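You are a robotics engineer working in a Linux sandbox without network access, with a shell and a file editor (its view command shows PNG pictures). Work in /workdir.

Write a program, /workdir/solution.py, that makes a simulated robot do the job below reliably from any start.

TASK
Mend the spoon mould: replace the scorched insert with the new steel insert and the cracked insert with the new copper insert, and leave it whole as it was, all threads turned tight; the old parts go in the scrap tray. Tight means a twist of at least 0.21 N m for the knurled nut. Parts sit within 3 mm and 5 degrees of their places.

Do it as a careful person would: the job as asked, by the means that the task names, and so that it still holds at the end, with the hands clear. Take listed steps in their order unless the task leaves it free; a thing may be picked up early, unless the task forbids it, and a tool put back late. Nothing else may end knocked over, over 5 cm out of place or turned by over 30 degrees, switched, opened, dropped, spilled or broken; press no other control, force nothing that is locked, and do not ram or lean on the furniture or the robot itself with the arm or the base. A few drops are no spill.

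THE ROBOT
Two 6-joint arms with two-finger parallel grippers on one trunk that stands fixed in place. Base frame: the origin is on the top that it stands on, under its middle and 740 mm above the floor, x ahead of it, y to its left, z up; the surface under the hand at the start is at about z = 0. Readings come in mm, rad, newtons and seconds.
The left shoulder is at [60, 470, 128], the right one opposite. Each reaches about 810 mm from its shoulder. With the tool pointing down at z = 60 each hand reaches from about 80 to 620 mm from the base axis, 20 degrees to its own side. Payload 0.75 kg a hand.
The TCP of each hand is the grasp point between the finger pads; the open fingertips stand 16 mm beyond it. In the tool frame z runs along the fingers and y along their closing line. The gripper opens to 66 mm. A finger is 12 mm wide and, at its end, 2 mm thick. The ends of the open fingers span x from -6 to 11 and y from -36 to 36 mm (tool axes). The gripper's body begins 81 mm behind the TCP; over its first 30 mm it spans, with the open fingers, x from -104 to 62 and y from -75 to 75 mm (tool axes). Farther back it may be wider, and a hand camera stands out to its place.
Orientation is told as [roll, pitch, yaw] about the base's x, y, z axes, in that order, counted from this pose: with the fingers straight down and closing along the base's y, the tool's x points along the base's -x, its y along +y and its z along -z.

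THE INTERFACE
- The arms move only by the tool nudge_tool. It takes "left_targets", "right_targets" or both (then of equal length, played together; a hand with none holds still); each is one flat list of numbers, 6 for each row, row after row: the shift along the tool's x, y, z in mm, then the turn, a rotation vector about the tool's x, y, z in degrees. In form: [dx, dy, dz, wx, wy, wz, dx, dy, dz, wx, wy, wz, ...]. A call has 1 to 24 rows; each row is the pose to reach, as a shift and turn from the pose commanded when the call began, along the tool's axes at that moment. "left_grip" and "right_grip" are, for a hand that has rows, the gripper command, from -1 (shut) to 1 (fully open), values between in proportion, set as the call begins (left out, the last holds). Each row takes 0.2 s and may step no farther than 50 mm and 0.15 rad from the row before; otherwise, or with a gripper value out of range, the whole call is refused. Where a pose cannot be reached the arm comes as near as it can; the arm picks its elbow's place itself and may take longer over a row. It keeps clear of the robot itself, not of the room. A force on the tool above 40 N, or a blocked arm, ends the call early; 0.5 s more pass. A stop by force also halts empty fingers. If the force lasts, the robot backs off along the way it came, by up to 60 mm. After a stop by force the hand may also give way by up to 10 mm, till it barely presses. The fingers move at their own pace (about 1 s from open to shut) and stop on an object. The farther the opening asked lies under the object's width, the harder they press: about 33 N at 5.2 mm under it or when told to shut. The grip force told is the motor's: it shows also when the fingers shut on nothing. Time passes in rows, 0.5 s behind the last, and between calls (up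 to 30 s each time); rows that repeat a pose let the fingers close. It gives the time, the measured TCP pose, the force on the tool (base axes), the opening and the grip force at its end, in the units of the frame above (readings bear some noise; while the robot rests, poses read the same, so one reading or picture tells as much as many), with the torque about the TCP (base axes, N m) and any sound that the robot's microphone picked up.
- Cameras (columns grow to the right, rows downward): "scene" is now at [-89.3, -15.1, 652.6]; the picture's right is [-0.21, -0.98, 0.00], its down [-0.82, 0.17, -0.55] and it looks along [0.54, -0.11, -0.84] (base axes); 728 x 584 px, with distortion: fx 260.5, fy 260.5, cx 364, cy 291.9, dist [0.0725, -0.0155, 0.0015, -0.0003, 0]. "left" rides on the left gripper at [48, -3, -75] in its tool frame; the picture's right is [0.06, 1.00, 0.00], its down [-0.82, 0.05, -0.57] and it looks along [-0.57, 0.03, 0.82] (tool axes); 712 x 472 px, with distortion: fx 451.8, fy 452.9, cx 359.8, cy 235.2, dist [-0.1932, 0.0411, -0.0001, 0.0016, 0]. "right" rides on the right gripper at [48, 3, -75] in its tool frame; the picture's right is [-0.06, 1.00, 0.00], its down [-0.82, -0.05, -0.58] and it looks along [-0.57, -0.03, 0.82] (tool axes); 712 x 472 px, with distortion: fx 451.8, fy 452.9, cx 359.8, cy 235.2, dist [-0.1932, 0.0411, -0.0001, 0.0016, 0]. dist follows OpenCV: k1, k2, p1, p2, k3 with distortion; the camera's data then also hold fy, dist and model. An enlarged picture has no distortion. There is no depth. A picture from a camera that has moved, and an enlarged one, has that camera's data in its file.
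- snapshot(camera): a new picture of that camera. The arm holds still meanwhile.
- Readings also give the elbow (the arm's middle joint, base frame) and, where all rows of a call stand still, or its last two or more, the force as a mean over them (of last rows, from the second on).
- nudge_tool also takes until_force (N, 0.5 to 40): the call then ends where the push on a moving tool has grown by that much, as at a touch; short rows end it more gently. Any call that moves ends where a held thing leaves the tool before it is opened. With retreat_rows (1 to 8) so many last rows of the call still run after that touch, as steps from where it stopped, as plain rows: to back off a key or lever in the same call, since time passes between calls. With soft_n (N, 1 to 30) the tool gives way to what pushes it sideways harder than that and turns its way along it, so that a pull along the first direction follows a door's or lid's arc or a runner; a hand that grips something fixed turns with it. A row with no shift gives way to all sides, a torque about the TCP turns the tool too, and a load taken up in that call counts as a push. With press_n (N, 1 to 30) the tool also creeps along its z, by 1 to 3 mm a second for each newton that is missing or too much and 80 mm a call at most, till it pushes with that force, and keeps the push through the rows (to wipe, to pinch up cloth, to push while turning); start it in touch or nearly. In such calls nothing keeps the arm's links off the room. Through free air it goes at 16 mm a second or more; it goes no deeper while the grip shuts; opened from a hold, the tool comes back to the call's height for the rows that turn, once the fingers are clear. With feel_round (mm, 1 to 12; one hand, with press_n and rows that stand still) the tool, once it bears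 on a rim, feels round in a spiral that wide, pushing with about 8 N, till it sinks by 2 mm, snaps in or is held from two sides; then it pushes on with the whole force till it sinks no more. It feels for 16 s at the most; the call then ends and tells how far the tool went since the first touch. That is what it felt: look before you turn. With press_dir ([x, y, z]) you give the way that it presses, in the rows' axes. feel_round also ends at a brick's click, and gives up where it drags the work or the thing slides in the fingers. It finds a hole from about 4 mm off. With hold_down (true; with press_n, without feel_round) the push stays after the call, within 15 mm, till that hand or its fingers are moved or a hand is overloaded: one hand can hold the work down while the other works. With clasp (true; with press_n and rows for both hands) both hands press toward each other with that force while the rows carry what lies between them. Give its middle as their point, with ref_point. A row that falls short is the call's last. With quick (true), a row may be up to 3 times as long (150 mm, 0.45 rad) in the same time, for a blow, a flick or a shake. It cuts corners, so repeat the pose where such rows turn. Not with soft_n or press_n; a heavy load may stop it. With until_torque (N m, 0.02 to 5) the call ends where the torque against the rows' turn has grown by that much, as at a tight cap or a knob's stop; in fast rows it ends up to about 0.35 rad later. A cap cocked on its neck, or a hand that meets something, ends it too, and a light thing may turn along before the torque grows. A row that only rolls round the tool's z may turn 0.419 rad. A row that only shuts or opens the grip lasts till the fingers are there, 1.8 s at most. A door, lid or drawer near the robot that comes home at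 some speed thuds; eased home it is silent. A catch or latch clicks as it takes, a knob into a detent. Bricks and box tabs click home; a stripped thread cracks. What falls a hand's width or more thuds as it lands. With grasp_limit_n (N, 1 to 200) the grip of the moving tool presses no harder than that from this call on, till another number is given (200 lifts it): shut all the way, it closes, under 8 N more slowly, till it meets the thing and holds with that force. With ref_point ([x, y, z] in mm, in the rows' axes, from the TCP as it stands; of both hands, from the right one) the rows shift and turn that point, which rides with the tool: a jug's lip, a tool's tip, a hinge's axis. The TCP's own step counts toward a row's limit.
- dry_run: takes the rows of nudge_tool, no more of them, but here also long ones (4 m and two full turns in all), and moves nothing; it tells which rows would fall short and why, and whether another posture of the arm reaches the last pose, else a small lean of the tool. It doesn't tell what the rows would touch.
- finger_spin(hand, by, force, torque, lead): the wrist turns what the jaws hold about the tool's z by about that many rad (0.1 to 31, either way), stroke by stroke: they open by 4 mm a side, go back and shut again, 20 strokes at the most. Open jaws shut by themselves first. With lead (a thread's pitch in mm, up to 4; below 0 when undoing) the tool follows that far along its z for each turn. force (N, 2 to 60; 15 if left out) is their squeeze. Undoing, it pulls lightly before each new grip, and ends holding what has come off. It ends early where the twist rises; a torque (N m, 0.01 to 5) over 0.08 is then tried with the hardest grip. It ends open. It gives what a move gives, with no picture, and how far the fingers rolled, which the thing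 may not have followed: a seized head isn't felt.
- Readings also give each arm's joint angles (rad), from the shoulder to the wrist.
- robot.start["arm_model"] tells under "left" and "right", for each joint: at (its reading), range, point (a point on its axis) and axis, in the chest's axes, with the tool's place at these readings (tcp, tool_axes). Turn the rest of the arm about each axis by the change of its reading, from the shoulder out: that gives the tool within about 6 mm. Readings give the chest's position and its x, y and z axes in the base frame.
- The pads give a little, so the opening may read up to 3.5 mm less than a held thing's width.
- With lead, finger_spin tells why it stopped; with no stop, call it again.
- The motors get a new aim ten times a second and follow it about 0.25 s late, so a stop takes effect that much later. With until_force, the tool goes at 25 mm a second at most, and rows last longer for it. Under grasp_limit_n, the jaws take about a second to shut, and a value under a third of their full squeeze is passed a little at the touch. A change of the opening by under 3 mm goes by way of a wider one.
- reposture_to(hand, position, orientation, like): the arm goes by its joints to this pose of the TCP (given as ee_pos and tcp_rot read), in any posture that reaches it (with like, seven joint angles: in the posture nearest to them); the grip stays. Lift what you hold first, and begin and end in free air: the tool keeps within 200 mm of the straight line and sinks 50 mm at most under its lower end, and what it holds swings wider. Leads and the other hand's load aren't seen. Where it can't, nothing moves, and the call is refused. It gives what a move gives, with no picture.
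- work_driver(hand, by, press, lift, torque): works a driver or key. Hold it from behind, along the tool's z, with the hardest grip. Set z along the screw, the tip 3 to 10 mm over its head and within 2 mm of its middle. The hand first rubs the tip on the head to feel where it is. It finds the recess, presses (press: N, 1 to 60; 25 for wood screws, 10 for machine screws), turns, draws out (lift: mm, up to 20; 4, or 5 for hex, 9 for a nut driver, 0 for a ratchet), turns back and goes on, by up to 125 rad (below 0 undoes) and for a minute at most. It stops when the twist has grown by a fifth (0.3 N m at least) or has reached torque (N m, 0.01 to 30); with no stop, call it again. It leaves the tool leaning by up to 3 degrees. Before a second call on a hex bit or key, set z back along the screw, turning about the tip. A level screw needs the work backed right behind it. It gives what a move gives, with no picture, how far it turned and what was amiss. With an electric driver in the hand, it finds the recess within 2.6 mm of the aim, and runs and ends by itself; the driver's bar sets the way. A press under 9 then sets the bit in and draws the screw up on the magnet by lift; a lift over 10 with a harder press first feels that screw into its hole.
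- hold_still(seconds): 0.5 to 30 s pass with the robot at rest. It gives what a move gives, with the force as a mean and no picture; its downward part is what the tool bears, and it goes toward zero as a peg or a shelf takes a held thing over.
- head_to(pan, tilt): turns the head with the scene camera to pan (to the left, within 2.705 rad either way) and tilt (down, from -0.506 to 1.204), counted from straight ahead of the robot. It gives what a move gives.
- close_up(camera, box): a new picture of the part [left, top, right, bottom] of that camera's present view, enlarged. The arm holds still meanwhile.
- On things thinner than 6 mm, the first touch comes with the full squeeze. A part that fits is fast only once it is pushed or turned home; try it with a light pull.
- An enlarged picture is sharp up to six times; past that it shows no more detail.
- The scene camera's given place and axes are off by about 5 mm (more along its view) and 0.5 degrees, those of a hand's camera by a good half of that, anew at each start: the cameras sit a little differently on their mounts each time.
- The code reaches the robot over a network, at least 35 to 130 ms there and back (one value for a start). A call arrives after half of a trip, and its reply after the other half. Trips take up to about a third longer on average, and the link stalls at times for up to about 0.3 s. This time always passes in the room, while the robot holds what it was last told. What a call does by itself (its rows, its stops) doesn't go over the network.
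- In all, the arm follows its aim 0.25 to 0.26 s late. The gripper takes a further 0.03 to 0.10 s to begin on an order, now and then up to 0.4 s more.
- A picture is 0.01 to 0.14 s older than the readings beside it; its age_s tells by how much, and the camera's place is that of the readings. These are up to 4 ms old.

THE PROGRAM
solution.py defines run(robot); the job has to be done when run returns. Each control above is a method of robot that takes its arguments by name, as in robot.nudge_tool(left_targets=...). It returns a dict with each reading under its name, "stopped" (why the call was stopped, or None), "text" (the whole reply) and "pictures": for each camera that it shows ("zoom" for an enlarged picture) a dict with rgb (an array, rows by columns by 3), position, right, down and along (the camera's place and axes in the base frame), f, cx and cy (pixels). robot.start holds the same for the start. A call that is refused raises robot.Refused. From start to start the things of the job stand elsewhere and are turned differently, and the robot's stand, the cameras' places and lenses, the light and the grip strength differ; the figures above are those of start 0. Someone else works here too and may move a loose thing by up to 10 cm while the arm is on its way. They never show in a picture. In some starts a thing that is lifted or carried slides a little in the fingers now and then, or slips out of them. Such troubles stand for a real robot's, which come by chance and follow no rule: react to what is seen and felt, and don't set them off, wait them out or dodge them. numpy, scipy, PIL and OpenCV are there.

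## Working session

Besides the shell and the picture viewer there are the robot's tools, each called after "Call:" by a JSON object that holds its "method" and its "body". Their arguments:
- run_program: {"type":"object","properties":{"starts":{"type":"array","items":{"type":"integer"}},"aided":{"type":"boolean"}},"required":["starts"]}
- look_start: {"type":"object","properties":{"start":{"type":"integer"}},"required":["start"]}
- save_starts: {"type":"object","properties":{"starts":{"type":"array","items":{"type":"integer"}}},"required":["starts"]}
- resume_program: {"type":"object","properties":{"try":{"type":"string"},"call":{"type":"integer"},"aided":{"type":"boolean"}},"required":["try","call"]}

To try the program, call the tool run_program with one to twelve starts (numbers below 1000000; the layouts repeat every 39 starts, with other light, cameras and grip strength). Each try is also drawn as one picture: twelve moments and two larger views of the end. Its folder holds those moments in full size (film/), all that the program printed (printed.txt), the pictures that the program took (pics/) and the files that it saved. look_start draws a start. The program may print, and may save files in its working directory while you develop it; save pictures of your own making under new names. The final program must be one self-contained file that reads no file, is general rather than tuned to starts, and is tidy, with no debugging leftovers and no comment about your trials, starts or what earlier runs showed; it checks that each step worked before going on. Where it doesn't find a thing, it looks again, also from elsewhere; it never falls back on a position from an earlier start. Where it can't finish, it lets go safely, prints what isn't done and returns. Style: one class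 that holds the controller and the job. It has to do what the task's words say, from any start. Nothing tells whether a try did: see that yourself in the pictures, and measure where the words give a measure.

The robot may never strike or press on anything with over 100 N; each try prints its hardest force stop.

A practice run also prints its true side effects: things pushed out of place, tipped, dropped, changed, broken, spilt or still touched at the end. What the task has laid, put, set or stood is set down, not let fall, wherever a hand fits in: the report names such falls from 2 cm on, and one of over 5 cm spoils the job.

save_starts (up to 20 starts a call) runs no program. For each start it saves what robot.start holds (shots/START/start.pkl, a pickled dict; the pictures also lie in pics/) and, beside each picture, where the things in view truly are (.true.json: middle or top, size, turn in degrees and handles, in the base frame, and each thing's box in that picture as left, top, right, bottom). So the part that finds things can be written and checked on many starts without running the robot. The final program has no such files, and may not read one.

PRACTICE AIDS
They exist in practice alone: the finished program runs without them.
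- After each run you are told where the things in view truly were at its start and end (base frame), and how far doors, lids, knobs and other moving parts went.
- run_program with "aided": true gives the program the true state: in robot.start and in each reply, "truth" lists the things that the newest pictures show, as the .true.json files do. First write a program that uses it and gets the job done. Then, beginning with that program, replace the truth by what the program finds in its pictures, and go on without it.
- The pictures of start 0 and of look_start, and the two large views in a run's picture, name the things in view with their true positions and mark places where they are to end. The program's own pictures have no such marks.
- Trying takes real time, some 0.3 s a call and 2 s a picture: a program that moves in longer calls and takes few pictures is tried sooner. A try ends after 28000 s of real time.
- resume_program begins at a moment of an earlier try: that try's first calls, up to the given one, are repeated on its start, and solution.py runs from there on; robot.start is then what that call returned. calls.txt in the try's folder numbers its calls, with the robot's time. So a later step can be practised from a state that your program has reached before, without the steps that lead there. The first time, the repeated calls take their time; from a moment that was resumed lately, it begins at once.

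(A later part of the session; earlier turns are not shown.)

```bash
cd /workdir; cat src/d_control.py
```

```text
class MouldMender:
    """The controller of both arms and the job that they do."""

    def __init__(self, robot):
        self.robot, self.readings = robot, robot.start
        self.left, self.right = self.arms = [make_arm(side, robot.start) for side in ("left", "right")]
        for arm in self.arms:
            arm.aim, arm.angles = self.reading(arm), self.joint_angles(arm)
        self.head, self.head_fix = None, IDENTITY
        self.mould = self.board = None
        self.tray = make_part("scrap tray", TRAY, "red")
        self.nuts = [make_part(f"{side} nut", NUT, "black", shift(x, 0, 61) @ turn("z", outward))
                     for side, x, outward in (("left", -102, 180), ("right", 102, 0))]
        self.plate = make_part("sprue plate", PLATE, "blue", shift(z=45))
        self.frame = make_part("retainer frame", FRAME, "grey", shift(z=29))
        self.scorched = make_part("scorched insert", INSERT, "brown", shift(-43, 0, 22))
        self.cracked = make_part("cracked insert", INSERT, "grey", shift(43, 0, 22))
        self.steel = make_part("steel insert", INSERT, "grey")
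        self.copper = make_part("copper insert", INSERT, "copper")
        self.parts = [*self.nuts, self.plate, self.frame, self.scorched, self.cracked, self.steel,
                      self.copper]
        self.relay = []

    # ------------------------------------------------------------ where the hands are

    def reading(self, arm):
        rotation = Rotation.from_euler("xyz", self.readings[arm.side + "_tcp_rot"]).as_matrix()
        return pose(self.readings[arm.side + "_ee_pos"], rotation) @ POINTING_DOWN

    def joint_angles(self, arm):
        """The angles that go with the tool's reading, corrected by what the cameras have shown."""
        told = np.array(self.readings[arm.side + "_joint angles"])[JOINTS]
        return solve(arm, self.reading(arm), told) + arm.bias

    def hand(self, arm):
        return hand_at(arm, self.joint_angles(arm))

    def held_at(self, arm):
        return self.hand(arm) @ arm.in_hand

    def opening(self, arm):
        return self.readings[arm.side + "_width"]

    def push(self, arm):
        """How hard the hand presses down; below zero it pulls up."""
        return self.readings[arm.side + "_wrist_force"][2]

    def correct(self, arm, hand):
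        """Shares the error of the hand's pose out among the joints and the arm's stand."""
        for _ in range(3):
            slopes = np.hstack([forward(arm, self.joint_angles(arm))[1], np.eye(6)[:, :3]])
            error = difference(hand, self.hand(arm))
            step = DOUBT * np.linalg.lstsq(slopes * DOUBT, error, rcond=None)[0]
            arm.bias, arm.angles = arm.bias + step[:6], arm.angles + step[:6]
            arm.offset = arm.offset + step[6:]

    # ------------------------------------------------------------ moving

    def send(self, arm, aims, opening=None, **options):
        """Commands the tool through these poses. Returns why it was stopped, if it was."""
        rows = [inverse(arm.aim) @ aim for aim in aims]
        options[arm.side + "_targets"] = [
            float(value) for row in rows for value in (*row[:3, 3], *np.degrees(rotation_vector(row)))]
        if opening is not None:
            options[arm.side + "_grip"] = float(opening / 33 - 1)
        self.readings = self.robot.nudge_tool(**options)
        arm.aim = aims[-1]
        if self.readings["stopped"]:
            arm.aim, arm.angles, arm.anchored = self.reading(arm), self.joint_angles(arm), False
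        return self.readings["stopped"]

    def anchor(self, arm):
        """Sets the commanded pose outright; all rows count from it, and a stop leaves it in doubt."""
        arm.anchored = True
        orientation = Rotation.from_matrix((arm.aim @ POINTING_DOWN)[:3, :3]).as_euler("xyz")
        self.readings = self.robot.reposture_to(
            hand=arm.side, position=arm.aim[:3, 3].tolist(), orientation=orientation.tolist(),
            like=list(self.readings[arm.side + "_joint angles"]))
        arm.angles = self.joint_angles(arm)

    def drive(self, arm, path, free, opening=None):
        """Takes the arm through joint angles, each command leading by the joint's sag and slack.

        Both are learnt from where the arm comes to rest, but only in free air.
        """
        aims, heading = [], np.zeros(6)
        for angles in path:
            moving = np.abs(angles - arm.angles) > STILL
            heading = np.where(moving, np.sign(angles - arm.angles), heading)
            arm.angles = np.where(moving, angles, arm.angles)
            aims.append(forward(arm, arm.angles - arm.bias + arm.sag + arm.slack * heading)[0])
        aims = as_rows(arm.aim, aims)
        for first in range(0, len(aims), 24):
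            stopped = self.send(arm, aims[first:first + 24], opening)
            require(not stopped, f"the {arm.side} arm was {stopped}")
        if free:
            require(self.push(arm) < 18, f"the {arm.side} hand has met something")
            reached = self.joint_angles(arm)
            short = arm.angles - reached
            short -= 0.5 * np.clip(short, -2 * SCATTER, 2 * SCATTER)
            slack = np.clip(arm.slack + 0.35 * short * heading, 0.5 * SLACK, 2 * SLACK)
            arm.sag = np.clip(arm.sag + short - (slack - arm.slack) * heading, -0.07, 0.07)
            arm.slack, arm.angles = slack, reached
            require(np.abs(short).max() < 0.1, f"the {arm.side} arm did not get where it was sent")

    def glide(self, arm, goal, pace=12, free=True):
        self.drive(arm, plan(arm, [goal], pace), free)

    def feel(self, arm, path, lag=5, push=12):
        """Steps through joint angles, up or down. Returns whether it got through.

        It stops where the hand lags that far behind, or has begun to press down that much harder.
        """
        lightest = np.inf
        for angles in path:
            self.drive(arm, [angles], free=False)
            behind = abs(hand_at(arm, angles)[2, 3] - self.hand(arm)[2, 3])
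            if behind > lag or behind > 2 and self.push(arm) > lightest + push:
                return False
            lightest = min(lightest, max(self.push(arm), 0))
        return True

    def lift(self, arm, height):
        """Takes up the held part's weight with the shoulder, then levels it and raises it that high.

        Returns whether it came.
        """
        start, goal = self.hand(arm)[2, 3], level(self.held_at(arm), height) @ inverse(arm.in_hand)
        while self.hand(arm)[2, 3] < start + 1.5:
            if self.push(arm) < -26 or hand_at(arm, arm.angles)[2, 3] > start + 35:
                return False
            self.drive(arm, [arm.angles + shoulder_step(arm, arm.angles, 3)], free=False)
        reached = self.joint_angles(arm)
        arm.sag, arm.angles = arm.sag + arm.angles - reached, reached
        return self.feel(arm, plan(arm, [goal], 6), lag=14)

    def relax(self, arm):
        """Takes the command back to where the arm is, so that it no longer pushes."""
        arm.angles = self.joint_angles(arm)
        self.drive(arm, [arm.angles], free=False)

    def settle(self, arm, goal, tolerance=0.55, lever=40):
        """Edges the hand up to a goal in free air, moving as few of the sticky joints as it can.

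        The miss is taken just beyond the fingertips; a turn counts as at the end of the lever.
        """
        goal = in_reach(arm, goal) @ shift(z=20)
        weights = np.array([1, 1, 0.3, 35, 35, lever])
        for _ in range(14):
            arm.angles = self.joint_angles(arm)
            place, slopes = forward(arm, arm.angles)
            miss = difference(goal, place @ shift(z=20)) * weights
            if np.linalg.norm(miss) < tolerance:
                break
            slopes[:3] += np.cross(slopes[3:].T, 20 * place[:3, 2]).T
            self.drive(arm, [arm.angles + best_step(slopes * weights[:, None], miss)] * 2, free=True)

    def travel(self, arm, goal, opening=None):
        """Takes the hand up, over everything on the table and down to a goal."""
        if goal is not arm.rest:
            self.rest(self.left if arm is self.right else self.right)
        arm.resting = False
        if not arm.anchored:
            self.anchor(arm)
        here = self.hand(arm)
        route = [here, goal]
        if np.linalg.norm(difference(goal, here) * [1, 1, 0, 0, 0, 150]) > 25:
            ends = [shift(z=max(0, TRAVEL_HEIGHT - end[2, 3])) @ end for end in route]
            route[1:1] = [ends[0], off_mast(ends[0]), off_mast(ends[1]), ends[1]]
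        goals = [after for before, after in zip(route, route[1:]) if np.abs(after - before).max() > 1e-6]
        self.drive(arm, plan(arm, goals, 30), True, opening)

    def rest(self, *arms):
        """Takes arms out of the way of each other and of the head's camera."""
        for arm in arms:
            if not arm.resting:
                self.travel(arm, arm.rest)
                arm.resting = True

    # ------------------------------------------------------------ taking pictures

    def calibrate(self, arm):
        """Finds how the hand camera sits on its mount from where it sees the open fingers."""
        view = find_edges(make_view(self.robot.snapshot(camera=arm.side)["pictures"][arm.side]))
        view.pose = arm.mount
        motion, score = fit(view, [(FINGERS, IDENTITY)], arm.mount, (2, 2, 2, 0.3, 0.3, 0.3))
        if score > 0.7:
            arm.mount = inverse(motion) @ arm.mount
        return score > 0.7

    def glance(self, arm):
        view = make_view(self.robot.snapshot(camera=arm.side)["pictures"][arm.side])
        view.pose = self.hand(arm) @ arm.mount
        mask_fingers(view, arm.mount, self.opening(arm))
        return find_edges(view)

    def scan(self, centre, reach):
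        """An enlarged picture, from the head, of what lies within reach of a point."""
        centre = moved(inverse(self.head_fix @ self.head.pose), centre)
        middle = project(self.head, centre)
        half = np.array([1, 0.8]) * reach * self.head.focal / centre[2]
        middle = np.clip(middle, half, [self.head.width, self.head.height] - half)
        box = [int(round(value)) for value in (*(middle - half), *(middle + half))]
        view = make_view(self.robot.close_up(camera="scene", box=box)["pictures"]["zoom"])
        view.pose = self.head_fix @ view.pose
        return find_edges(view)
```

```bash
cd /workdir; sed -n 1,420p src/e_job.py
```

```text
    # ------------------------------------------------------------ seeing where things are

    def pieces(self, but=None):
        """The shapes of the mould as far as it is put together."""
        return [(BOLSTER, self.mould), *((part.shape, part.place) for part in self.parts
                                         if part.seated and part is not but)]

    def loose(self, but=None):
        held = [arm.held for arm in self.arms]
        return [part for part in self.parts if not part.seated and part.place is not None
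                and not any(part is other for other in (but, *held))]

    def held_pieces(self, arm):
        return [(arm.held.shape, self.held_at(arm))] if arm.held else []

    def place_mould(self, place):
        for part in self.parts:
            if part.seated:
                part.place = place @ (part.seat if self.mould is None else inverse(self.mould) @ part.place)
        self.mould = place

    def place_part(self, part, place):
        part.place, part.lost = place, False
        if part.seat is not None:
            offset = (inverse(self.mould @ part.seat) @ place)[:3, 3]
            part.seated = np.linalg.norm(offset[:2]) < 5 and offset[2] < part.entry

    def scan_mould(self):
        return self.scan(moved(self.mould, (0, 0, 50)), 175)

    def match_mould(self, view, pivot, spread, screens=(), tries=2000):
        """Moves the view's camera to where the mould is seen from. Returns how well it fits."""
        motion, score = fit(view, self.pieces(), pivot, spread, screens, tries)
        if score > 0.45:
            view.pose = inverse(motion) @ view.pose
        return score

    def sight(self, arm):
        """Corrects the hand's pose from how its camera sees the mould. Returns the view."""
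        view, hand = self.glance(arm), self.hand(arm)
        if arm.held:
            require(self.check_grip(arm, view), f"the {arm.held.name} is not seen in the hand")
            if arm.held.long:
                return self.sight_from_head(arm)
        spread, tries = ((2, 2, 2, 1, 1, 1), 2000) if arm.sighted else ((6, 6, 6, 3, 3, 3), 20000)
        score = self.match_mould(view, pose(hand[:3, 3]), spread, self.held_pieces(arm), tries)
        arm.sighted = score > 0.55
        require(arm.sighted, "the mould is not where it was")
        self.correct(arm, view.pose @ inverse(arm.mount))
        return view

    def sight_from_head(self, arm):
        """The same for a hand whose camera sees little but the long part that it holds."""
        view, hand = self.scan_mould(), self.hand(arm)
        held, gripper = self.held_pieces(arm), [(GRIPPER, hand)]
        score = self.match_mould(view, self.mould, (0.7, 0.7, 0.2, 0.05, 0.05, 0.15), held + gripper)
        require(score > 0.45, "the mould is not where it was")
        motion, score = fit(view, held, held[0][1], (2, 2, 1, 0.1, 0.2, 0.7), gripper)
        require(score > 0.45, f"the {arm.held.name} is not seen over the mould")
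        self.correct(arm, motion @ hand)
        return view

    def holds(self, arm, part):
        return part.width - 5 < self.opening(arm) < part.width + 4

    def check_grip(self, arm, view):
        """Finds how the held part lies in the fingers. Returns whether it is seen there."""
        part, hand = arm.held, self.hand(arm)
        require(self.holds(arm, part), f"the {part.name} has slipped out")
        place, score = refine(view, part.shape, self.held_at(arm), hand,
                              [(1, 0.7, 1, 0.7, 1.5, 0.7), (4, 1, 4, 1, 8, 1)])
        if score > 0.4:
            arm.in_hand = inverse(hand) @ place
        return score > 0.4

    def observe(self, arm, part, near):
        """Measures a part's pose with the hand's camera, against the mould if it sits in it."""
        if part.seated:
            view, spreads = self.sight(arm), [(1, 1, 0.5, 0.5, 0.5, 0.5), (2, 2, 6, 4, 4, 2)]
            if part.shape is NUT:
                spreads[0] = (0.4, 0.4, 4, 0.3, 0.3, 0)
        elif near:
            view, spreads = self.glance(arm), [(1.5, 1.5, 1.5, 2, 2, 1)]
        else:
            view, spreads = self.glance(arm), [(7, 7, 4, 3, 3, 3), (10, 10, 12, 8, 8, 4)]
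        place, score = refine(view, part.shape, part.place, part.place @ shift(z=part.size[2] / 2),
                              spreads, self.pieces(part) + self.held_pieces(arm), 2000 if near else 8000)
        if score < 0.5:
            part.lost, part.seated = True, False
            raise RuntimeError(f"the {part.name} is not where it was")
        part.place = place

    # ------------------------------------------------------------ searching

    def survey(self):
        """Finds the mould, the board, the tray and the new inserts, and sights both hands."""
        for arm in self.arms:
            self.rest(arm)
            arm.calibrated = arm.calibrated or self.calibrate(arm)
        self.readings = self.robot.head_to(pan=-0.1, tilt=1.0)
        self.head = make_view(self.robot.snapshot(camera="scene")["pictures"]["scene"])
        self.find_mould()
        view = self.scan(*TABLE_VIEWS[0])
        boards = [refine(view, BOARD, guess, guess, [(3, 3, 1, 0.3, 0.3, 1)], self.pieces())
                  for guess in sweep(view, BOARD, BOARD_TOP, 0, "green", 3)]
        require(boards, "the board is not found")
        self.board = level(max(boards, key=score_of)[0], 0)
        for part in (self.tray, self.steel, self.copper):
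            self.locate(part)
        for part in self.parts:
            part.arm = self.right
        for nut in self.nuts:
            nut.arm = min(self.arms, key=lambda arm: distance_from(arm, nut.place))
            roll = wrist_roll(nut.arm, self.mould @ nut.seat @ nut.grip)[1]
            nut.seat = nut.seat @ turn("z", np.degrees(np.clip(roll, -2.6, 2.6) - roll))
            nut.place = self.mould @ nut.seat
        for arm, nut in zip(self.arms, self.nuts):
            self.travel(arm, self.mould @ shift(*nut.seat[:3, 3] * [1.3, 0, 2.3])
                        @ turn("z", yaw_of(nut.seat)) @ FROM_ABOVE)
            self.sight(arm)

    def views(self, near=None):
        """Pictures to search, each with whether it is the head's; the hands look last."""
        self.rest(*self.arms)
        for centre, reach in ([] if near is None else [((*near[:2, 3], 20), 200)]) + TABLE_VIEWS:
            yield self.scan(centre, reach), True
        for arm, side in ((self.right, -1), (self.left, 1)):
            for x, y, yaw in ((380, 200, 0), (200, 260, 90), (380, 60, 0), (260, 40, 90)):
                if not arm.held:
                    self.travel(arm, shift(x, side * y, 200) @ turn("z", side * yaw) @ FROM_ABOVE)
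                    yield self.glance(arm), False

    def find_mould(self):
        """Finds the mould, and tilts and lifts the head's camera so that it stands on the board."""
        shape, top, floor, colour = ((PLATE, 16, 51, "blue") if self.plate.seated
                                     else (BOLSTER, 21, BOARD_TOP, "grey"))
        known = self.mould
        for view, from_head in self.views(known):
            guesses = [level(guess @ turn("z", 180 * (guess[1, 0] > 0)), BOARD_TOP)
                       for guess in sweep(view, shape, top, floor, colour, 3)]
            found = [(None, 0)]
            for guess in guesses if known is None else [known, *guesses]:
                self.place_mould(guess)
                motion, score = fit(self.scan_mould() if from_head else view, self.pieces(), guess,
                                    (3, 3, 4, 0.5, 0.5, 1.5), tries=4000)
                found.append((motion @ guess, score))
                if score > 0.68:
                    break
            seen, score = max(found, key=score_of)
            if score > 0.48:
                self.place_mould(level(seen, BOARD_TOP))
                if from_head:
                    self.head_fix = self.mould @ inverse(seen) @ self.head_fix
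                for arm in self.arms:
                    arm.sighted = False
                return
            if known is not None:
                self.place_mould(known)
        raise RuntimeError("the mould is not found")

    def recognise(self, view, part, guess):
        """The pose near a guess at which a part fits the picture, and how well, colour counted."""
        tilt = 5 if part.shape is INSERT else 2
        spread, tries = (3, 3, 2, tilt, tilt, 3), 2000
        if guess[2, 3] > 15:
            spread, tries = (5, 5, 8, 10, 8, 3), 6000
        place, score = max((refine(view, part.shape, guess @ turn("z", spin), guess @ shift(z=part.size[2] / 2),
                                   [spread], self.pieces(part), tries)
                            for spin in ((0, 180) if part.shape is INSERT else (0,))), key=score_of)
        edges = [len(visible_edges([(part.shape, place)], view.pose[:3, 3], screens)[0])
                 for screens in (self.pieces(part), ())]
        coloured = 1 if part.shape is TRAY else colour_share(view, part.colour, place, part.size)
        return place, score * min(1, edges[0] / edges[1] + 0.4) * min(1, coloured + 0.1)

    def guesses(self, view, part):
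        """Rough poses of a part: on the table or, if it was lost, in its seat or on other things."""
        if part.shape is TRAY:
            return sweep(view, TRAY, part.size[2], BOARD_TOP, part.colour, 5)
        others = self.loose(part) + [other for other in self.parts if other.seated]
        supports = [obstacle(self.mould, (125, 45), 0), *map(outline_of, others)]
        barred = robot_obstacles(self.arms) + [outline_of(other) for other in others
                                               if other.shape is part.shape]
        found = [guess for guess in sweep(view, part.shape, part.size[2], 3, part.colour, 10)
                 if distance_to(guess, supports) > 0]
        if part.lost:
            found += [] if part.seat is None else [self.mould @ part.seat]
            found += [guess for floor in (30, 55, 80)
                      for guess in sweep(view, part.shape, part.size[2], floor, part.colour, 5)
                      if distance_to(guess, supports) < 20]
        return [guess for guess in found if distance_to(guess, barred) > 0]

    def locate(self, part):
        """Searches for a thing that is not known to be anywhere."""
        for view, from_head in self.views(part.place):
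            found = [self.recognise(view, part, guess) for guess in self.guesses(view, part)]
            found = sorted((item for item in found if score_of(item) > 0.4), key=score_of)[-3:]
            if from_head:
                found = [self.recognise(self.scan(place[:3, 3], 160 + 40 * part.long), part, place)
                         for place, _ in found]
            place, score = max(found, key=score_of, default=(None, 0))
            if score > 0.62:
                if part.shape is not INSERT and part.place is not None and place[:, 0] @ part.place[:, 0] < 0:
                    place = place @ turn("z", 180)
                return self.place_part(part, place)
        raise RuntimeError(f"the {part.name} is not found")

    def review(self):
        """Makes sure that the loose things still lie where they did."""
        self.rest(*self.arms)
        for part in [self.tray, *self.loose()]:
            if not part.lost:
                view = self.scan(part.place[:3, 3], 160 + 40 * part.long)
                part.lost = score_of(self.recognise(view, part, part.place)) < 0.55
            if part.lost:
                self.locate(part)

    def identify_inserts(self):
        """Tells the scorched insert from the cracked one, and which way round each lies."""
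        self.rest(*self.arms)
        view = self.scan_mould()
        require(self.match_mould(view, self.mould, (2, 2, 1, 0.2, 0.2, 0.3)) > 0.5,
                "the mould is not where it was")
        pockets = []
        for part in (self.scorched, self.cracked):
            spins = {spin: fit(view, [(INSERT, part.place @ turn("z", spin))], part.place,
                               (1, 1, 0.3, 0.3, 0.3, 0.5), self.pieces(part))[1] for spin in (0, 180)}
            pockets.append((colour_share(view, "brown", part.place, (64, 34, 23)),
                            part.seat @ turn("z", max(spins, key=spins.get))))
        pockets.sort(key=lambda pocket: -pocket[0])
        require(pockets[0][0] > pockets[1][0] + 0.2, "neither insert looks scorched")
        for old, new, (_, seat) in zip((self.scorched, self.cracked), (self.steel, self.copper), pockets):
            old.seat, old.place, new.seat = seat, self.mould @ seat, seat
            old.grip = new.grip = turn("z", yaw_of(seat)) @ new.grip

    # ------------------------------------------------------------ making room

    def fixtures(self):
        return fixed_obstacles(self.arms, self.mould, self.tray.place, self.board)

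    def obstacles(self, but=None, reserved=True):
        blocks = self.fixtures()
        for part in self.loose(but):
            blocks += blocks_of(part, part.place)
        for part in self.parts:
            if reserved and part.spot is not None and part is not but:
                blocks += blocks_of(part, part.spot)
        return blocks

    def best_spot(self, part, holds, blocks, near):
        spots, room = free_spots(part, holds, blocks, self.board)
        if not len(spots):
            return None, 0
        best = np.argmax(room - effort(spots, near))
        return spots[best], room[best]

    def make_room(self):
        """Reserves spots for handing inserts over, for the plate and for the frame.

        A new insert that leaves too little room for the two is moved.
        """
        self.plate.spot = self.frame.spot = None
        holds = [(arm, self.steel.grip) for arm in self.arms]
        spot, _ = self.best_spot(self.steel, holds, self.obstacles(), shift(150, 150))
        self.relay = [] if spot is None else blocks_of(self.steel, spot)
        for blocks in (self.obstacles(), self.fixtures()):
            spots = free_spots(self.plate, [(self.right, self.plate.grip)], blocks + self.relay, self.board)
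            self.plate.spot, self.frame.spot, room = best_pair(self.plate, *spots, self.mould)
            if room > 14:
                break
        require(room > 0, "there is no room for the plate and the frame")
        reserved = blocks_of(self.plate, self.plate.spot) + blocks_of(self.frame, self.frame.spot)
        for arm in self.arms:
            if arm.held:
                self.park(arm)
        for part in self.loose():
            if clearance(part.place[None], footprint(part), reserved)[0] < 10:
                self.park(self.pick(part))

    # ------------------------------------------------------------ handling parts

    def choose_grasp(self, part):
        """The arm and the spin of the grip to take a part with; its own if there is room."""
        if part.seated:
            return part.arm, 0
        spins = np.arange(0, 360, 30 if part.shape is NUT else 180)
        hands = np.array([part.place @ turn("z", spin) @ part.grip for spin in spins])
        options = []
        for arm in self.arms:
            room = np.minimum(hand_room(arm, hands, part.opening, self.obstacles(part, False)), AMPLE_ROOM)
            roll = np.abs(wrist_roll(arm, hands)[1])
            direct = (arm is part.arm) & ((spins == 0) | (part.shape is NUT)) & (room > 0)
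            worth = room + 100 * direct - 0.5 * roll - 1000 * (roll > ROLL_LIMIT)
            options.append((worth.max(), arm, spins[np.argmax(worth)]))
        _, arm, spin = max(options, key=lambda option: option[0])
        if part.shape is NUT:
            part.place, spin = part.place @ turn("z", spin), 0
        return arm, spin

    def approach(self, arm, part, spin=0):
        """Brings the open fingers round a part, looking at it from far and from near."""
        if part.seated and part.shape is NUT:
            part.place = level(self.mould @ part.seat, part.place[2, 3])
        grip = turn("z", spin) @ part.grip
        self.travel(arm, part.place @ grip @ LOOKOUT, part.opening)
        self.observe(arm, part, near=False)
        self.glide(arm, part.place @ grip @ shift(z=-27))
        self.observe(arm, part, near=True)
        self.settle(arm, part.place @ grip @ shift(z=-22), 1.5)
        self.glide(arm, part.place @ grip, pace=6)
        self.settle(arm, part.place @ grip, 0.8)

    def grasp(self, arm, part, opening=0):
        self.send(arm, [arm.aim], opening)
        require(self.holds(arm, part), f"the fingers did not close on the {part.name}")
        arm.angles = self.joint_angles(arm)

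    def entry_height(self, part):
        return (self.mould @ part.seat)[2, 3] + part.entry

    def raise_held(self, arm, height):
        """Lifts the held part that high, or lets go of it if it is stuck."""
        part = arm.held
        if not self.lift(arm, height):
            require(self.holds(arm, part), f"the {part.name} has slipped out")
            self.release(arm)
            raise RuntimeError(f"the {part.name} is stuck")

    def pick(self, part):
        """Picks a part up, clear of where it lies, and returns the arm that holds it."""
        for arm in self.arms:
            if arm.held is part:
                return arm
        arm, spin = self.choose_grasp(part)
        self.approach(arm, part, spin)
        if part.seated and part.shape is NUT:
            self.unscrew(arm, part)
        else:
            self.grasp(arm, part)
        arm.held, arm.in_hand, arm.empty_sag = part, inverse(self.hand(arm)) @ part.place, arm.sag
        underside = moved(part.place, footprint(part))[:, 2].max()
        self.raise_held(arm, 18 + (self.entry_height(part) if part.seated else underside))
        part.seated = False
        require(self.holds(arm, part), f"the {part.name} has slipped out")
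        return arm

    def fetch(self, part):
        """Gets a part into its own arm the right way round, by way of the table if it must."""
        for _ in range(3):
            arm = self.pick(part)
            seen = self.check_grip(arm, self.glance(arm))
            askew = difference(arm.in_hand @ part.grip, IDENTITY)
            if seen and arm is part.arm and np.linalg.norm(askew[3:]) < 0.2:
                return arm
            self.park(arm)
        raise RuntimeError(f"the {part.name} can't be taken the right way round")

    def release(self, arm):
        part = arm.held
        self.relax(arm)
        self.place_part(part, self.held_at(arm))
        self.send(arm, [arm.aim], opening=part.opening)
        arm.held, arm.sag = None, arm.empty_sag
        arm.angles = self.joint_angles(arm)
        self.glide(arm, self.hand(arm) @ shift(z=-40), pace=8)

    def set_down(self, arm, spot):
        """Puts the held part down on a spot and makes sure that it lies there."""
        part = arm.held
        self.travel(arm, shift(z=25) @ spot @ inverse(arm.in_hand))
        self.check_grip(arm, self.glance(arm))
        self.glide(arm, shift(z=10) @ spot @ inverse(arm.in_hand))
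        self.feel(arm, plan(arm, [shift(z=-14) @ spot @ inverse(arm.in_hand)], 3), push=8)
        require(self.held_at(arm)[2, 3] < spot[2, 3] + 8, f"the {part.name} met something where it was to lie")
        self.release(arm)
        self.observe(arm, part, near=False)

    def park(self, arm):
        """Puts the held part on a free spot, from which its own arm can take it again."""
        part = arm.held
        holds = [(arm, inverse(arm.in_hand)), (part.arm, part.grip)]
        near = shift(x=-100) @ self.held_at(arm) if part.spot is None else part.spot
        spot, room = self.best_spot(part, holds, self.obstacles(part) + self.relay, near)
        if room < 14:
            spot, room = self.best_spot(part, holds, self.obstacles(part), near)
        if room < 5:
            spot, room = self.best_spot(part, holds, self.obstacles(part, False), near)
        require(room > 0, f"there is no room for the {part.name}")
        self.set_down(arm, spot)
        part.spot = None

    def height_over_seat(self, part, place):
        """The highest that the middle of either end of a part is over its seat."""
        ends = np.outer([-1, 1], [part.size[0] / 2, 0, 0])
        return moved(inverse(self.mould @ part.seat) @ place, ends)[:, 2].max()

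    def lower(self, arm, path):
        """Lowers the held part by feel. Returns how high it then is over its seat."""
        self.feel(arm, path)
        require(self.check_grip(arm, self.glance(arm)), f"the {arm.held.name} is not seen in the hand")
        return self.height_over_seat(arm.held, self.held_at(arm))

    def enter(self, arm, part, aside):
        """Lines the held part up over its seat and slips it in. Returns whether it went in.

        A long part is taken a little farther, to make sure that neither end hangs on a stud.
        """
        mouth = self.mould @ part.seat @ shift(*aside, part.entry)
        lever = max(10, part.size[0] / 2)
        self.glide(arm, poised(arm, mouth @ inverse(arm.in_hand), 10))
        self.settle(arm, poised(arm, mouth @ inverse(arm.in_hand), 7), 1.0, lever)
        self.sight(arm)
        self.settle(arm, poised(arm, mouth @ inverse(arm.in_hand), 6), 0.55, lever)
        step = shoulder_step(arm, arm.angles, -3)
        height = self.lower(arm, [arm.angles + count * step for count in range(2, 6)])
        if height > part.entry - 3 or not part.long:
            return height < part.entry - 3
        deeper = level(self.held_at(arm), self.held_at(arm)[2, 3] - 6)
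        return self.lower(arm, plan(arm, [deeper @ inverse(arm.in_hand)], 3.5)) < height - 3
```

```bash
cd /workdir; sed -n '421,$p' src/e_job.py
```

```text
    def seat(self, part):
        """Puts a part into its seat in the mould; a nut comes to rest where the thread begins."""
        if part.long:
            self.find_mould()
        arm = self.fetch(part)
        seat = self.mould @ part.seat
        home = THREAD_LENGTH if part.shape is NUT else 0
        aback = shift(x=-12 * (part.shape is NUT))
        self.travel(arm, seat @ shift(z=part.entry + 22) @ inverse(arm.in_hand) @ aback)
        self.sight(arm)
        for count in range(12):
            aside = 0.7 * (count > 2) * np.array([np.cos(2.4 * count), np.sin(2.4 * count)])
            if self.enter(arm, part, aside):
                height = self.lower(arm, plan(arm, [seat @ shift(z=home - 9) @ inverse(arm.in_hand)], 4))
                if height < min(home + 7, (home + part.entry) / 2):
                    break
            self.relax(arm)
            self.raise_held(arm, self.entry_height(part) + 10)
        else:
            raise RuntimeError(f"the {part.name} does not go into its seat")
        self.release(arm)
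        part.seated, part.place = True, seat @ shift(z=home)
        require(self.check_seat(arm, part, home) < 2.7, f"the {part.name} does not sit right")

    def check_seat(self, arm, part, height=0):
        """Backs the hand away from a part. Returns how far it is from being so high over its seat."""
        self.travel(arm, part.place @ part.grip @ LOOKOUT)
        self.observe(arm, part, near=False)
        miss = difference(self.mould @ part.seat @ shift(z=height), part.place)
        return np.abs(miss * [1, 1, 1, 54, 54, 54]).max()

    # ------------------------------------------------------------ the nuts

    def roll(self, arm, end, rise=0, **options):
        """Turns the wrist alone until it is at the end, counted clockwise from its middle."""
        sense = -np.sign(arm.axes[5, 2])
        start, before = arm.angles[5] * sense, arm.aim
        count = int(abs(end - start) / 0.41) + 1
        aims = [before @ shift(z=-rise * share) @ turn("z", np.degrees((end - start) * share))
                for share in np.arange(1, count + 1) / count]
        stopped = self.send(arm, aims + aims[-1:], **options)
        arm.angles = self.joint_angles(arm)
        if stopped:
            arm.aim = before @ turn("z", np.degrees(arm.angles[5] * sense - start))
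        return stopped

    def regrip(self, arm, nut, end, squeeze=4):
        """Lets go of the nut, winds the wrist back to the end and takes hold again."""
        self.send(arm, [arm.aim], opening=nut.width + 11)
        require(not self.roll(arm, end), "the wrist was stopped")
        place = nut.place @ turn("z", yaw_of(self.hand(arm)) - yaw_of(nut.place))
        self.settle(arm, place @ nut.grip, 1.0, 5)
        self.grasp(arm, nut, nut.width - squeeze)

    def stroke(self, arm, nut, sense, **options):
        """Turns a nut by nearly a turn, clockwise for sense 1. Returns why it stopped, if it did."""
        seat = self.mould @ nut.seat
        self.regrip(arm, nut, -sense * ROLL_LIMIT)
        stopped = self.roll(arm, sense * ROLL_LIMIT, -sense * STROKE, **options)
        height = self.height_over_seat(nut, nut.place) - sense * STROKE
        nut.place = seat @ shift(z=np.clip(height, 0, THREAD_LENGTH))
        return stopped

    def screw(self, arm, nut, strokes):
        """Turns a nut down by at most so many strokes. Returns whether it met resistance."""
        return any(self.stroke(arm, nut, 1, until_torque=0.12) for _ in range(strokes))

    def unscrew(self, arm, nut):
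        """Turns a nut off its thread, and ends holding it."""
        left = THREAD_LENGTH + 1 - self.height_over_seat(nut, nut.place)
        for _ in range(max(1, int(np.ceil(left / STROKE)))):
            require(not self.stroke(arm, nut, -1), f"the {nut.name} does not turn")
        nut.place = nut.place @ turn("z", yaw_of(self.hand(arm)) - yaw_of(nut.place))

    def leave_nut(self, arm, nut):
        """Lets go of a nut on its thread. Returns how far it is seen to be from the plate."""
        self.relax(arm)
        self.send(arm, [arm.aim], opening=nut.opening)
        arm.angles = self.joint_angles(arm)
        self.glide(arm, self.hand(arm) @ shift(z=-30), pace=8)
        return self.check_seat(arm, nut)

    def run_down(self, nut):
        """Turns a nut down its thread until it is close over the plate."""
        arm = nut.arm
        if not nut.seated:
            self.seat(nut)
        self.approach(arm, nut)
        height = min(self.height_over_seat(nut, nut.place), THREAD_LENGTH)
        bound = self.screw(arm, nut, int(height / STROKE))
        gone_down = self.leave_nut(arm, nut) < 4.5
        if bound and not gone_down:
            self.seat(nut)
        require(gone_down, f"the {nut.name} has not gone down its thread")

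    def tighten(self, nut, twist=TIGHT):
        """Turns a nut until it bears, then on in small steps until the wrist reads that twist."""
        arm = nut.arm
        self.approach(arm, nut)
        self.screw(arm, nut, 3)
        self.regrip(arm, nut, -2, squeeze=nut.width)
        peak = 0
        for _ in range(70):
            require(not self.send(arm, [arm.aim @ turn("z", 3)]), "the wrist was stopped")
            torque = self.readings[arm.side + "_ft_torque"][2]
            peak = max(peak, torque)
            if peak >= twist or torque < peak - 0.2:
                break
        require(self.leave_nut(arm, nut) < 3.2, f"the {nut.name} does not bear on the plate")
        require(peak > 0.7 * twist, f"the {nut.name} is not tight")

    # ------------------------------------------------------------ the job

    def take_off(self, part):
        if part.seated and part.long:
            self.review()
        self.park(self.pick(part))

    def scrap(self, part):
        """Lays an old insert into its half of the tray."""
        arm = self.pick(part)
        if arm is not part.arm:
            arm = self.fetch(part)
        spot = shift(0, 32 if part is self.scorched else -32, TRAY_FLOOR)
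        spot = min((spot, spot @ turn("z", 180)),
                   key=lambda spot: abs(wrist_roll(arm, self.tray.place @ spot @ inverse(arm.in_hand))[1]))
        self.travel(arm, shift(z=100) @ self.tray.place @ spot @ inverse(arm.in_hand))
        self.observe(arm, self.tray, near=False)
        self.set_down(arm, level(self.tray.place, BOARD_TOP) @ spot)

    def inspect(self):
        """Takes the hands clear and looks the finished work over."""
        self.find_mould()
        self.review()
        for part in (self.scorched, self.cracked):
            if gap(moved(part.place, footprint(part)), outline_of(self.tray)).max() > 0:
                self.scrap(part)
        self.rest(*self.arms)

    def steps(self):
        left, right = self.nuts
        return [("finding the things", self.survey), ("making room", self.make_room),
                *((f"taking off the {part.name}", self.take_off, part)
                  for part in (left, right, self.plate, self.frame)),
                ("telling the inserts apart", self.identify_inserts),
                ("scrapping the scorched insert", self.scrap, self.scorched),
                ("fitting the steel insert", self.seat, self.steel),
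                ("scrapping the cracked insert", self.scrap, self.cracked),
                *((f"fitting the {part.name}", self.seat, part)
                  for part in (self.copper, self.frame, self.plate, left, right)),
                *((f"running the {nut.name} down", self.run_down, nut) for nut in (left, right)),
                ("turning the right nut snug", self.tighten, right, SNUG),
                *((f"tightening the {nut.name}", self.tighten, nut) for nut in (left, right)),
                ("the last check", self.inspect)]

    def get_clear(self, arm):
        """Takes a hand up from where a step broke off; it keeps what it still holds."""
        self.relax(arm)
        part = arm.held
        if part and self.holds(arm, part):
            self.raise_held(arm, max(self.held_at(arm)[2, 3] + 5, 95))
            part.seated = False
            return
        if part:
            part.place, part.seated, part.lost = self.held_at(arm), False, True
            arm.held, arm.sag = None, arm.empty_sag
        self.send(arm, [arm.aim], opening=np.clip(self.opening(arm) + 12, 43, 66))
        rise = max(TRAVEL_HEIGHT - self.hand(arm)[2, 3], 5)
        self.glide(arm, shift(z=rise) @ self.hand(arm), pace=8, free=False)

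    def recover(self):
        """Gets the hands clear and finds everything anew."""
        for arm in self.arms:
            if not arm.resting:
                self.get_clear(arm)
        if self.tray.place is not None:
            self.find_mould()
            self.review()

    def give_up(self):
        """Puts down what the hands hold and takes them away."""
        for arm in self.arms:
            if not arm.resting:
                self.get_clear(arm)
            if arm.held:
                self.park(arm)
        self.rest(*self.arms)

    def attempt(self, name, step, *arguments):
        """Does a step, over again if something goes wrong. Returns whether it was done."""
        for count in range(ATTEMPTS):
            try:
                if count:
                    self.recover()
                step(*arguments)
                return True
            except (RuntimeError, ValueError, self.robot.Refused) as trouble:
                print(f"While {name}: {trouble}.")
        return False

    def mend(self):
        steps = self.steps()
        while steps and self.attempt(*steps[0]):
            del steps[0]
        if steps:
            self.attempt("letting go", self.give_up)
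        print("Not done: " + ", ".join(step[0] for step in steps) if steps else "The mould is mended.")


def run(robot):
    MouldMender(robot).mend()
```

```bash
cd /workdir; cat dev/suffix.py; cat dev/build.py; cat dev/drop.py; cat dev/ck.py; cat dev/lib.py | head -60; cat dev/t13.py; ls runs | tail -15
```

```text
# ======================================================== dev only
import pickle, time, io, base64, traceback, zlib
np.set_printoptions(suppress=True, precision=1, linewidth=200, sign=' ')
SHAPES=dict(BOLSTER=BOLSTER,INSERT=INSERT,FRAME=FRAME,PLATE=PLATE,NUT=NUT,TRAY=TRAY,FINGERS=FINGERS,BOARD=BOARD,GRIPPER=GRIPPER)
def sname(o):
    for k,v in SHAPES.items():
        if o is v: return k
class P(pickle.Pickler):
    def persistent_id(s,o): return sname(o)
class U(pickle.Unpickler):
    def persistent_load(s,k): return SHAPES[k]
class Spy:
    def __init__(s, robot): s.robot=robot; s.start=robot.start; s.Refused=robot.Refused; s.n=0; s.pics=0; s.log=[]; s.truth=[]; s.seen={}
    def __getattr__(s, name):
        f=getattr(s.robot,name)
        def g(**k):
            r=f(**k); s.n+=1; s.pics+=len(r.get('pictures') or ())
            if r.get('pictures') and r.get('truth'):
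                s.truth=r['truth']; held=[a.held.name for a in D.arms if a.held]
                for t in s.truth:
                    if 'centre' in t and t['name']!='knurled nut':
                        o=s.seen.get(t['name']); s.seen[t['name']]=(t,t['name'] in held)
                        if o and not o[1] and t['name'] not in held and np.linalg.norm(np.subtract(o[0]['centre'],t['centre']))>8: LOG('MOVED',t['name'],o[0]['centre'],o[0].get('yaw'),'->',t['centre'],t.get('yaw'),'tilt',t.get('tilt'))
            s.log.append((name,k,{a:b for a,b in r.items() if a not in('pictures',)}))
            if r.get('stopped'): LOG('STOPPED',r['stopped'])
            snd=[l for l in r['text'].split('\n') if 'sound' in l.lower() or 'heard' in l.lower()]
            if snd: LOG('SOUND',snd)
            return r
        return g
LAST_TROUBLE=[]; _print=print
def print(*a,**k):
    _print(*a,**k)
    if 'file' not in k: LAST_TROUBLE.append(a[0]); LOG('PRINT',*a)
FITS=[]; D=None; T0=time.time()
def LOG(*a):
    with open('log.txt','a') as f: print('%4d %5.0f p%d'%(D.robot.n,D.readings['clock'],D.robot.pics),*a,file=f)
_fit=fit
def fit(view,pieces,pivot,spread,screens=(),tries=2000):
    m,s=_fit(view,pieces,pivot,spread,screens,tries)
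    FITS.append(dict(pic=getattr(view,'index',-1),pose=view.pose,pieces=[(sname(a),b) for a,b in pieces],screens=[(sname(a),b) for a,b in screens],motion=m,score=s,pivot=pivot,spread=spread,tries=tries,opening=getattr(view,'opening',None),mount=getattr(view,'mount',None)))
    return m,s
def six(A): return '%s %s'%(A[:3,3],np.degrees(Rotation.from_matrix(A[:3,:3]).as_euler('xyz')))
class Dev(MouldMender):
    tm=None
    def true_of(s,part):
        T=s.robot.truth
        for t in T:
            if t['name']=='mould bolster': s.tm=shift(*t['centre'][:2],6)@turn('z',t['yaw'])
        if s.tm is None or s.mould is None: return ''
        c=[t for t in T if t['name']==('knurled nut' if part.shape is NUT else part.name)]
        if not c: return ''
        here=(inverse(s.mould)@(part.place if not any(a.held is part for a in s.arms) else [s.hand(a)@a.in_hand for a in s.arms if a.held is part][0]))[:3,3]
        ps=[(moved(inverse(s.tm),[*t['centre'][:2],t['foot_top_z'][0]]),t) for t in c]
        p,t=min(ps,key=lambda q:np.linalg.norm(q[0]-here))
        return 'TRUE %s yaw %d tilt %s'%(p,(t['yaw']-yaw_of(s.tm)+180)%360-180,t.get('tilt'))
    def rel(s,place): return six(inverse(s.mould)@place)
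    def glance(s,arm):
        v=super().glance(arm); v.index=s.robot.pics; v.opening=s.opening(arm); v.mount=arm.mount; return v
    def scan(s,c,r):
        v=super().scan(c,r); v.index=s.robot.pics; return v
    def sight(s,arm):
        before=s.hand(arm); n=len(FITS)
        try: return super().sight(arm)
        finally:
            d=difference(s.hand(arm),before)
            LOG(' sight',arm.side,['%.2f'%f['score'] for f in FITS[n:]],'fix',d[:3],np.degrees(d[3:]),*(('held',s.rel(s.hand(arm)@arm.in_hand),s.true_of(arm.held)) if arm.held else ()))
    def check_grip(s,arm,view):
        n=len(FITS); part=arm.held
        try: return super().check_grip(arm,view)
        finally: LOG(' grip',['%.2f'%f['score'] for f in FITS[n:]],six(arm.in_hand@part.grip),'w',s.opening(arm),'at',s.rel(s.hand(arm)@arm.in_hand),s.true_of(part))
    def observe(s,arm,part,near):
        try: return super().observe(arm,part,near)
        finally: LOG(' observe',part.name,'%.2f'%FITS[-1]['score'],s.rel(part.place),s.true_of(part))
    def locate(s,part):
        try: return super().locate(part)
        finally: LOG(' locate',part.name,['%.2f'%f['score'] for f in FITS[-4:]],*((s.rel(part.place),s.true_of(part)) if part.place is not None else ()))
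    def feel(s,arm,path,*a,**k):
        n=s.robot.n; z=s.hand(arm)[2,3]; z0=s.reading(arm)[2,3]; r=super().feel(arm,path,*a,**k)
        LOG(' feel',r,'plan',np.array([hand_at(arm,a)[2,3]-z for a in path[:s.robot.n-n]]),'got',np.array([c[2][arm.side+'_ee_pos'][2]-z0 for c in s.robot.log[n:]]),'F',np.array([c[2][arm.side+'_wrist_force'][2] for c in s.robot.log[n:]]).round().astype(int))
        return r
    def settle(s,arm,goal,tolerance=0.55,lever=40):
        n=s.robot.n; d0=difference(goal,s.hand(arm)); super().settle(arm,goal,tolerance,lever); d=difference(goal,s.hand(arm))
        LOG(' settle',s.robot.n-n,d0[:3],'->',d[:3],np.degrees(d[3:]),'sag',arm.sag*1000)
    def travel(s,arm,goal,opening=None):
        super().travel(arm,goal,opening); LOG(' travel',arm.side,goal[:3,3],'miss',difference(goal,s.hand(arm))[:3])
    def roll(s,arm,end,*a,**k):
        r=super().roll(arm,end,*a,**k); LOG(' roll',end,'q %.3f'%arm.angles[5],'w',s.opening(arm),s.readings[arm.side+'_grasp_force'],'z %.1f'%s.hand(arm)[2,3],'T',s.readings[arm.side+'_ft_torque'][2],r or ''); return r
    drops=0
    def drive(s,arm,path,free,opening=None):
        if DROP and arm.held and len(path)>9 and free and s.drops<4 and RNG.random()<DROP:
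            k=RNG.integers(1,4) if RNG.random()<0.6 else RNG.integers(4,len(path)-2); s.drops+=1
            super().drive(arm,path[:k],False); LOG('DROP',arm.held.name,s.rel(s.held_at(arm)))
            try: s.send(arm,[arm.aim],min(66,s.opening(arm)+9)); s.send(arm,[arm.aim@shift(z=-30)]); s.send(arm,[arm.aim],0)
            finally: raise RuntimeError('dropped on purpose')
        return super().drive(arm,path,free,opening)
    def recognise(s,view,part,guess):
        r=super().recognise(view,part,guess)
        if part.lost and r[1]>.35: LOG('  recognise',view.index,'%.2f'%r[1],s.rel(r[0]))
        return r
    def find_mould(s):
        n=len(FITS); m=s.mould
        try: return super().find_mould()
        finally: LOG(' find_mould',['%.2f'%f['score'] for f in FITS[n:]][:8],*(() if m is None else (six(inverse(m)@s.mould),)))
    def save(s):
        st={k:v for k,v in s.__dict__.items() if k not in('robot','readings')}
        if st['head'] is not None: st['head']=SimpleNamespace(**{k:v for k,v in vars(st['head']).items() if k not in('rgb','masked')})
        b=io.BytesIO(); P(b).dump(st); return b.getvalue()
    def steps(s): return super().steps()[FIRST:LAST]
    def recover(s):
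        LOG('RECOVER',repr(LAST_TROUBLE[-1:])); super().recover()
    def tighten(s,nut,*a):
        n=s.robot.n
        try: super().tighten(nut,*a)
        finally: LOG(' twist',[c[2][nut.arm.side+'_ft_torque'][2] for c in s.robot.log[n:] if c[0]=='nudge_tool' and len(c[1].get(nut.arm.side+'_targets',()))==6 and abs(c[1][nut.arm.side+'_targets'][5]-3)<1e-3])
    def lift(s,arm,rise):
        n=s.robot.n; a=s.hand(arm); r=super().lift(arm,rise); LOG(' lift',r,s.robot.n-n,rise,difference(s.hand(arm),a)[:3],'sag',arm.sag*1000); return r
    def attempt(s,name,step,*args):
        k=[n[0] for n in MouldMender.steps(s)].index(name)
        last=max([i+1 for i,c in enumerate(s.robot.log) if c[0]=='nudge_tool'],default=0)
        open('ck_%02d_%d.pkl'%(k,last+BASE),'wb').write(s.save())
        LOG('=====',k,name,'real %.0f'%(time.time()-T0))
        return super().attempt(name,step,*args)
def run(robot):
    global D,RNG
    RNG=np.random.default_rng(int(robot.start['pictures']['scene']['rgb'].sum()) if robot.start.get('pictures') else 1)
    D=Dev.__new__(Dev); D.robot=Spy(robot); D.readings=robot.start
    if STATE: D.__dict__.update(U(io.BytesIO(zlib.decompress(base64.b64decode(STATE)))).load())
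    else: D.__init__(D.robot)
    try: (EXPERIMENT or Dev.mend)(D)
    except Exception as e:
        LOG(traceback.format_exc()); print('FAILED',repr(e)[:150])
    finally:
        print('calls',D.robot.n,'clock',D.readings['clock'],'real %.0f'%(time.time()-T0))
        pickle.dump(dict(log=D.robot.log,fits=FITS),open('log.pkl','wb'))
EXPERIMENT=None; DROP=0
"""build.py final | dev [last] [exp] | resume RUN STEP [last] [exp]"""
import sys,glob,base64,zlib,os
src=''.join(open(f).read() for f in sorted(glob.glob('/workdir/src/[a-z]_*.py')))
a=sys.argv[1:]
if a[0]!='final':
    first,state,base=0,'',0
    if a[0]=='resume':
        first=int(a[2]); f=glob.glob(f'/workdir/runs/{a[1]}/ck_{first:02d}_*.pkl')[0]
        state=base64.b64encode(zlib.compress(open(f,'rb').read())).decode(); base=int(f[:-4].split('_')[-1]); print('try',a[1],'call',base); a=a[2:]
    src+=open('/workdir/dev/suffix.py').read()+f'FIRST,LAST,BASE,STATE={first},{int(a[1]) if len(a)>1 else 99},{base},{state!r}\n'
    if len(a)>2: src+=open(a[2]).read()
compile(src,'solution.py','exec'); open('/workdir/solution.py','w').write(src)
DROP=0.2
exec(open('/workdir/dev/lib.py').read())
import io
SH=dict(BOLSTER=BOLSTER,INSERT=INSERT,FRAME=FRAME,PLATE=PLATE,NUT=NUT,TRAY=TRAY,FINGERS=FINGERS,BOARD=BOARD,GRIPPER=GRIPPER)
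class U(pickle.Unpickler):
    def persistent_load(s,k): return SH[k]
def ck(run,k): return SimpleNamespace(**U(open(glob.glob(f'/workdir/runs/{run}/ck_{k:02d}_*.pkl')[0],'rb')).load())
import sys,pickle,json,glob,time,os
exec(''.join(open(f).read() for f in sorted(glob.glob('/workdir/src/[abc]_*.py'))))
np.set_printoptions(suppress=True,precision=1,linewidth=220)
def loadpic(path):
    d=json.load(open(path.replace('.png','.json')));d['rgb']=cv2.imread(path)[:,:,::-1].copy();return make_view(d)
def pic(run,n): return loadpic(glob.glob(f'/workdir/runs/{run}/pics/{n:03d}_*.png')[0])
def draw(view,pieces,screens=(),img=None,col=(255,0,255),k=1):
    if img is None: img=cv2.resize(np.ascontiguousarray(view.rgb[:,:,::-1]),None,fx=k,fy=k,interpolation=cv2.INTER_CUBIC)
    P,_=visible_edges(pieces,view.pose[:3,3],screens)
    for u,v in (pixels_of(view,P)+.5)*k-.5:
        if 0<=u<img.shape[1]-1 and 0<=v<img.shape[0]-1: img[int(round(v)),int(round(u))]=col
    return img
def sheet(ims,cols=3,scale=1,out='/workdir/dev/m.png'):
    h=max(i.shape[0] for i in ims);w=max(i.shape[1] for i in ims);S=np.zeros((h*((len(ims)+cols-1)//cols),w*cols,3),np.uint8)
    for n,i in enumerate(ims): S[n//cols*h:n//cols*h+i.shape[0],n%cols*w:n%cols*w+i.shape[1]]=i
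    cv2.imwrite(out,cv2.resize(S,None,fx=scale,fy=scale,interpolation=cv2.INTER_AREA) if scale!=1 else S)
def label(img,t): cv2.putText(img,str(t),(5,18),0,.55,(0,0,0),3);cv2.putText(img,str(t),(5,18),0,.55,(0,255,255),1);return img
def truepose(t): return shift(*t['centre'][:2],t['centre'][2]-t['size'][2]/2)@turn('z',t['yaw'])
def err(a,b,sym=360): return np.r_[a[:3,3]-b[:3,3],(yaw_of(a)-yaw_of(b)+sym/2)%sym-sym/2]
def runs(prefix): return sorted((os.path.basename(r) for r in glob.glob(f'/workdir/runs/{prefix}_*')),key=lambda r:int(r.split('start')[1]))
def assembled(M): return [(BOLSTER,M),(FRAME,M@shift(z=29)),(PLATE,M@shift(z=45)),(NUT,M@shift(102,0,61)),(NUT,M@shift(-102,0,61))]
def files(run): return [f for f in sorted(glob.glob(f'/workdir/runs/{run}/pics/*.png'),key=lambda f:int(os.path.basename(f).split('_')[0])) if not os.path.basename(f).startswith('000_')]
def collected(run):
    d=pickle.load(open(f'/workdir/runs/{run}/log.pkl','rb'));F=files(run)[1:]
    for r,f in zip(d['rec'],F): r['file']=f
    return d['truth'],{r['tag']:r for r in d['rec']}
exec(open('/workdir/dev/ck.py').read())
exec(''.join(open(f).read() for f in sorted(glob.glob('/workdir/src/[de]_*.py'))))
# seated-hypothesis scores from the head, in the last clean look of each run
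for run in runs('023'):
    try: st=ck(run,20)
    except Exception: continue
    s=MouldMender.__new__(MouldMender); s.__dict__.update(vars(st))
    d=pickle.load(open(f'/workdir/runs/{run}/log.pkl','rb')); F=files(run)
    f=[f for f in d['fits'] if f['tries']==4000][-1]
    v=find_edges(loadpic(F[f['pic']-1])); v.pose=f['pose']; v.pose=inverse(f['motion'])@v.pose; s.place_mould(f['pieces'][0][1])
    out=[]
    for p in (*s.nuts,s.plate):
        t=time.time(); pl,sc=s.recognise(v,p,s.mould@p.seat); out.append('%s %.2f %s'%(p.name,sc,difference(pl,s.mould@p.seat)[:3]))
    print(run,'%.2f'%f['score'],*out,'%.1f'%(time.time()-t))
023_start8
023_start9
024_start0
025_start11
025_start12
025_start13
025_start14
025_start15
025_start16
025_start17
025_start19
025_start4
025_start6
025_start7
025_start8
```

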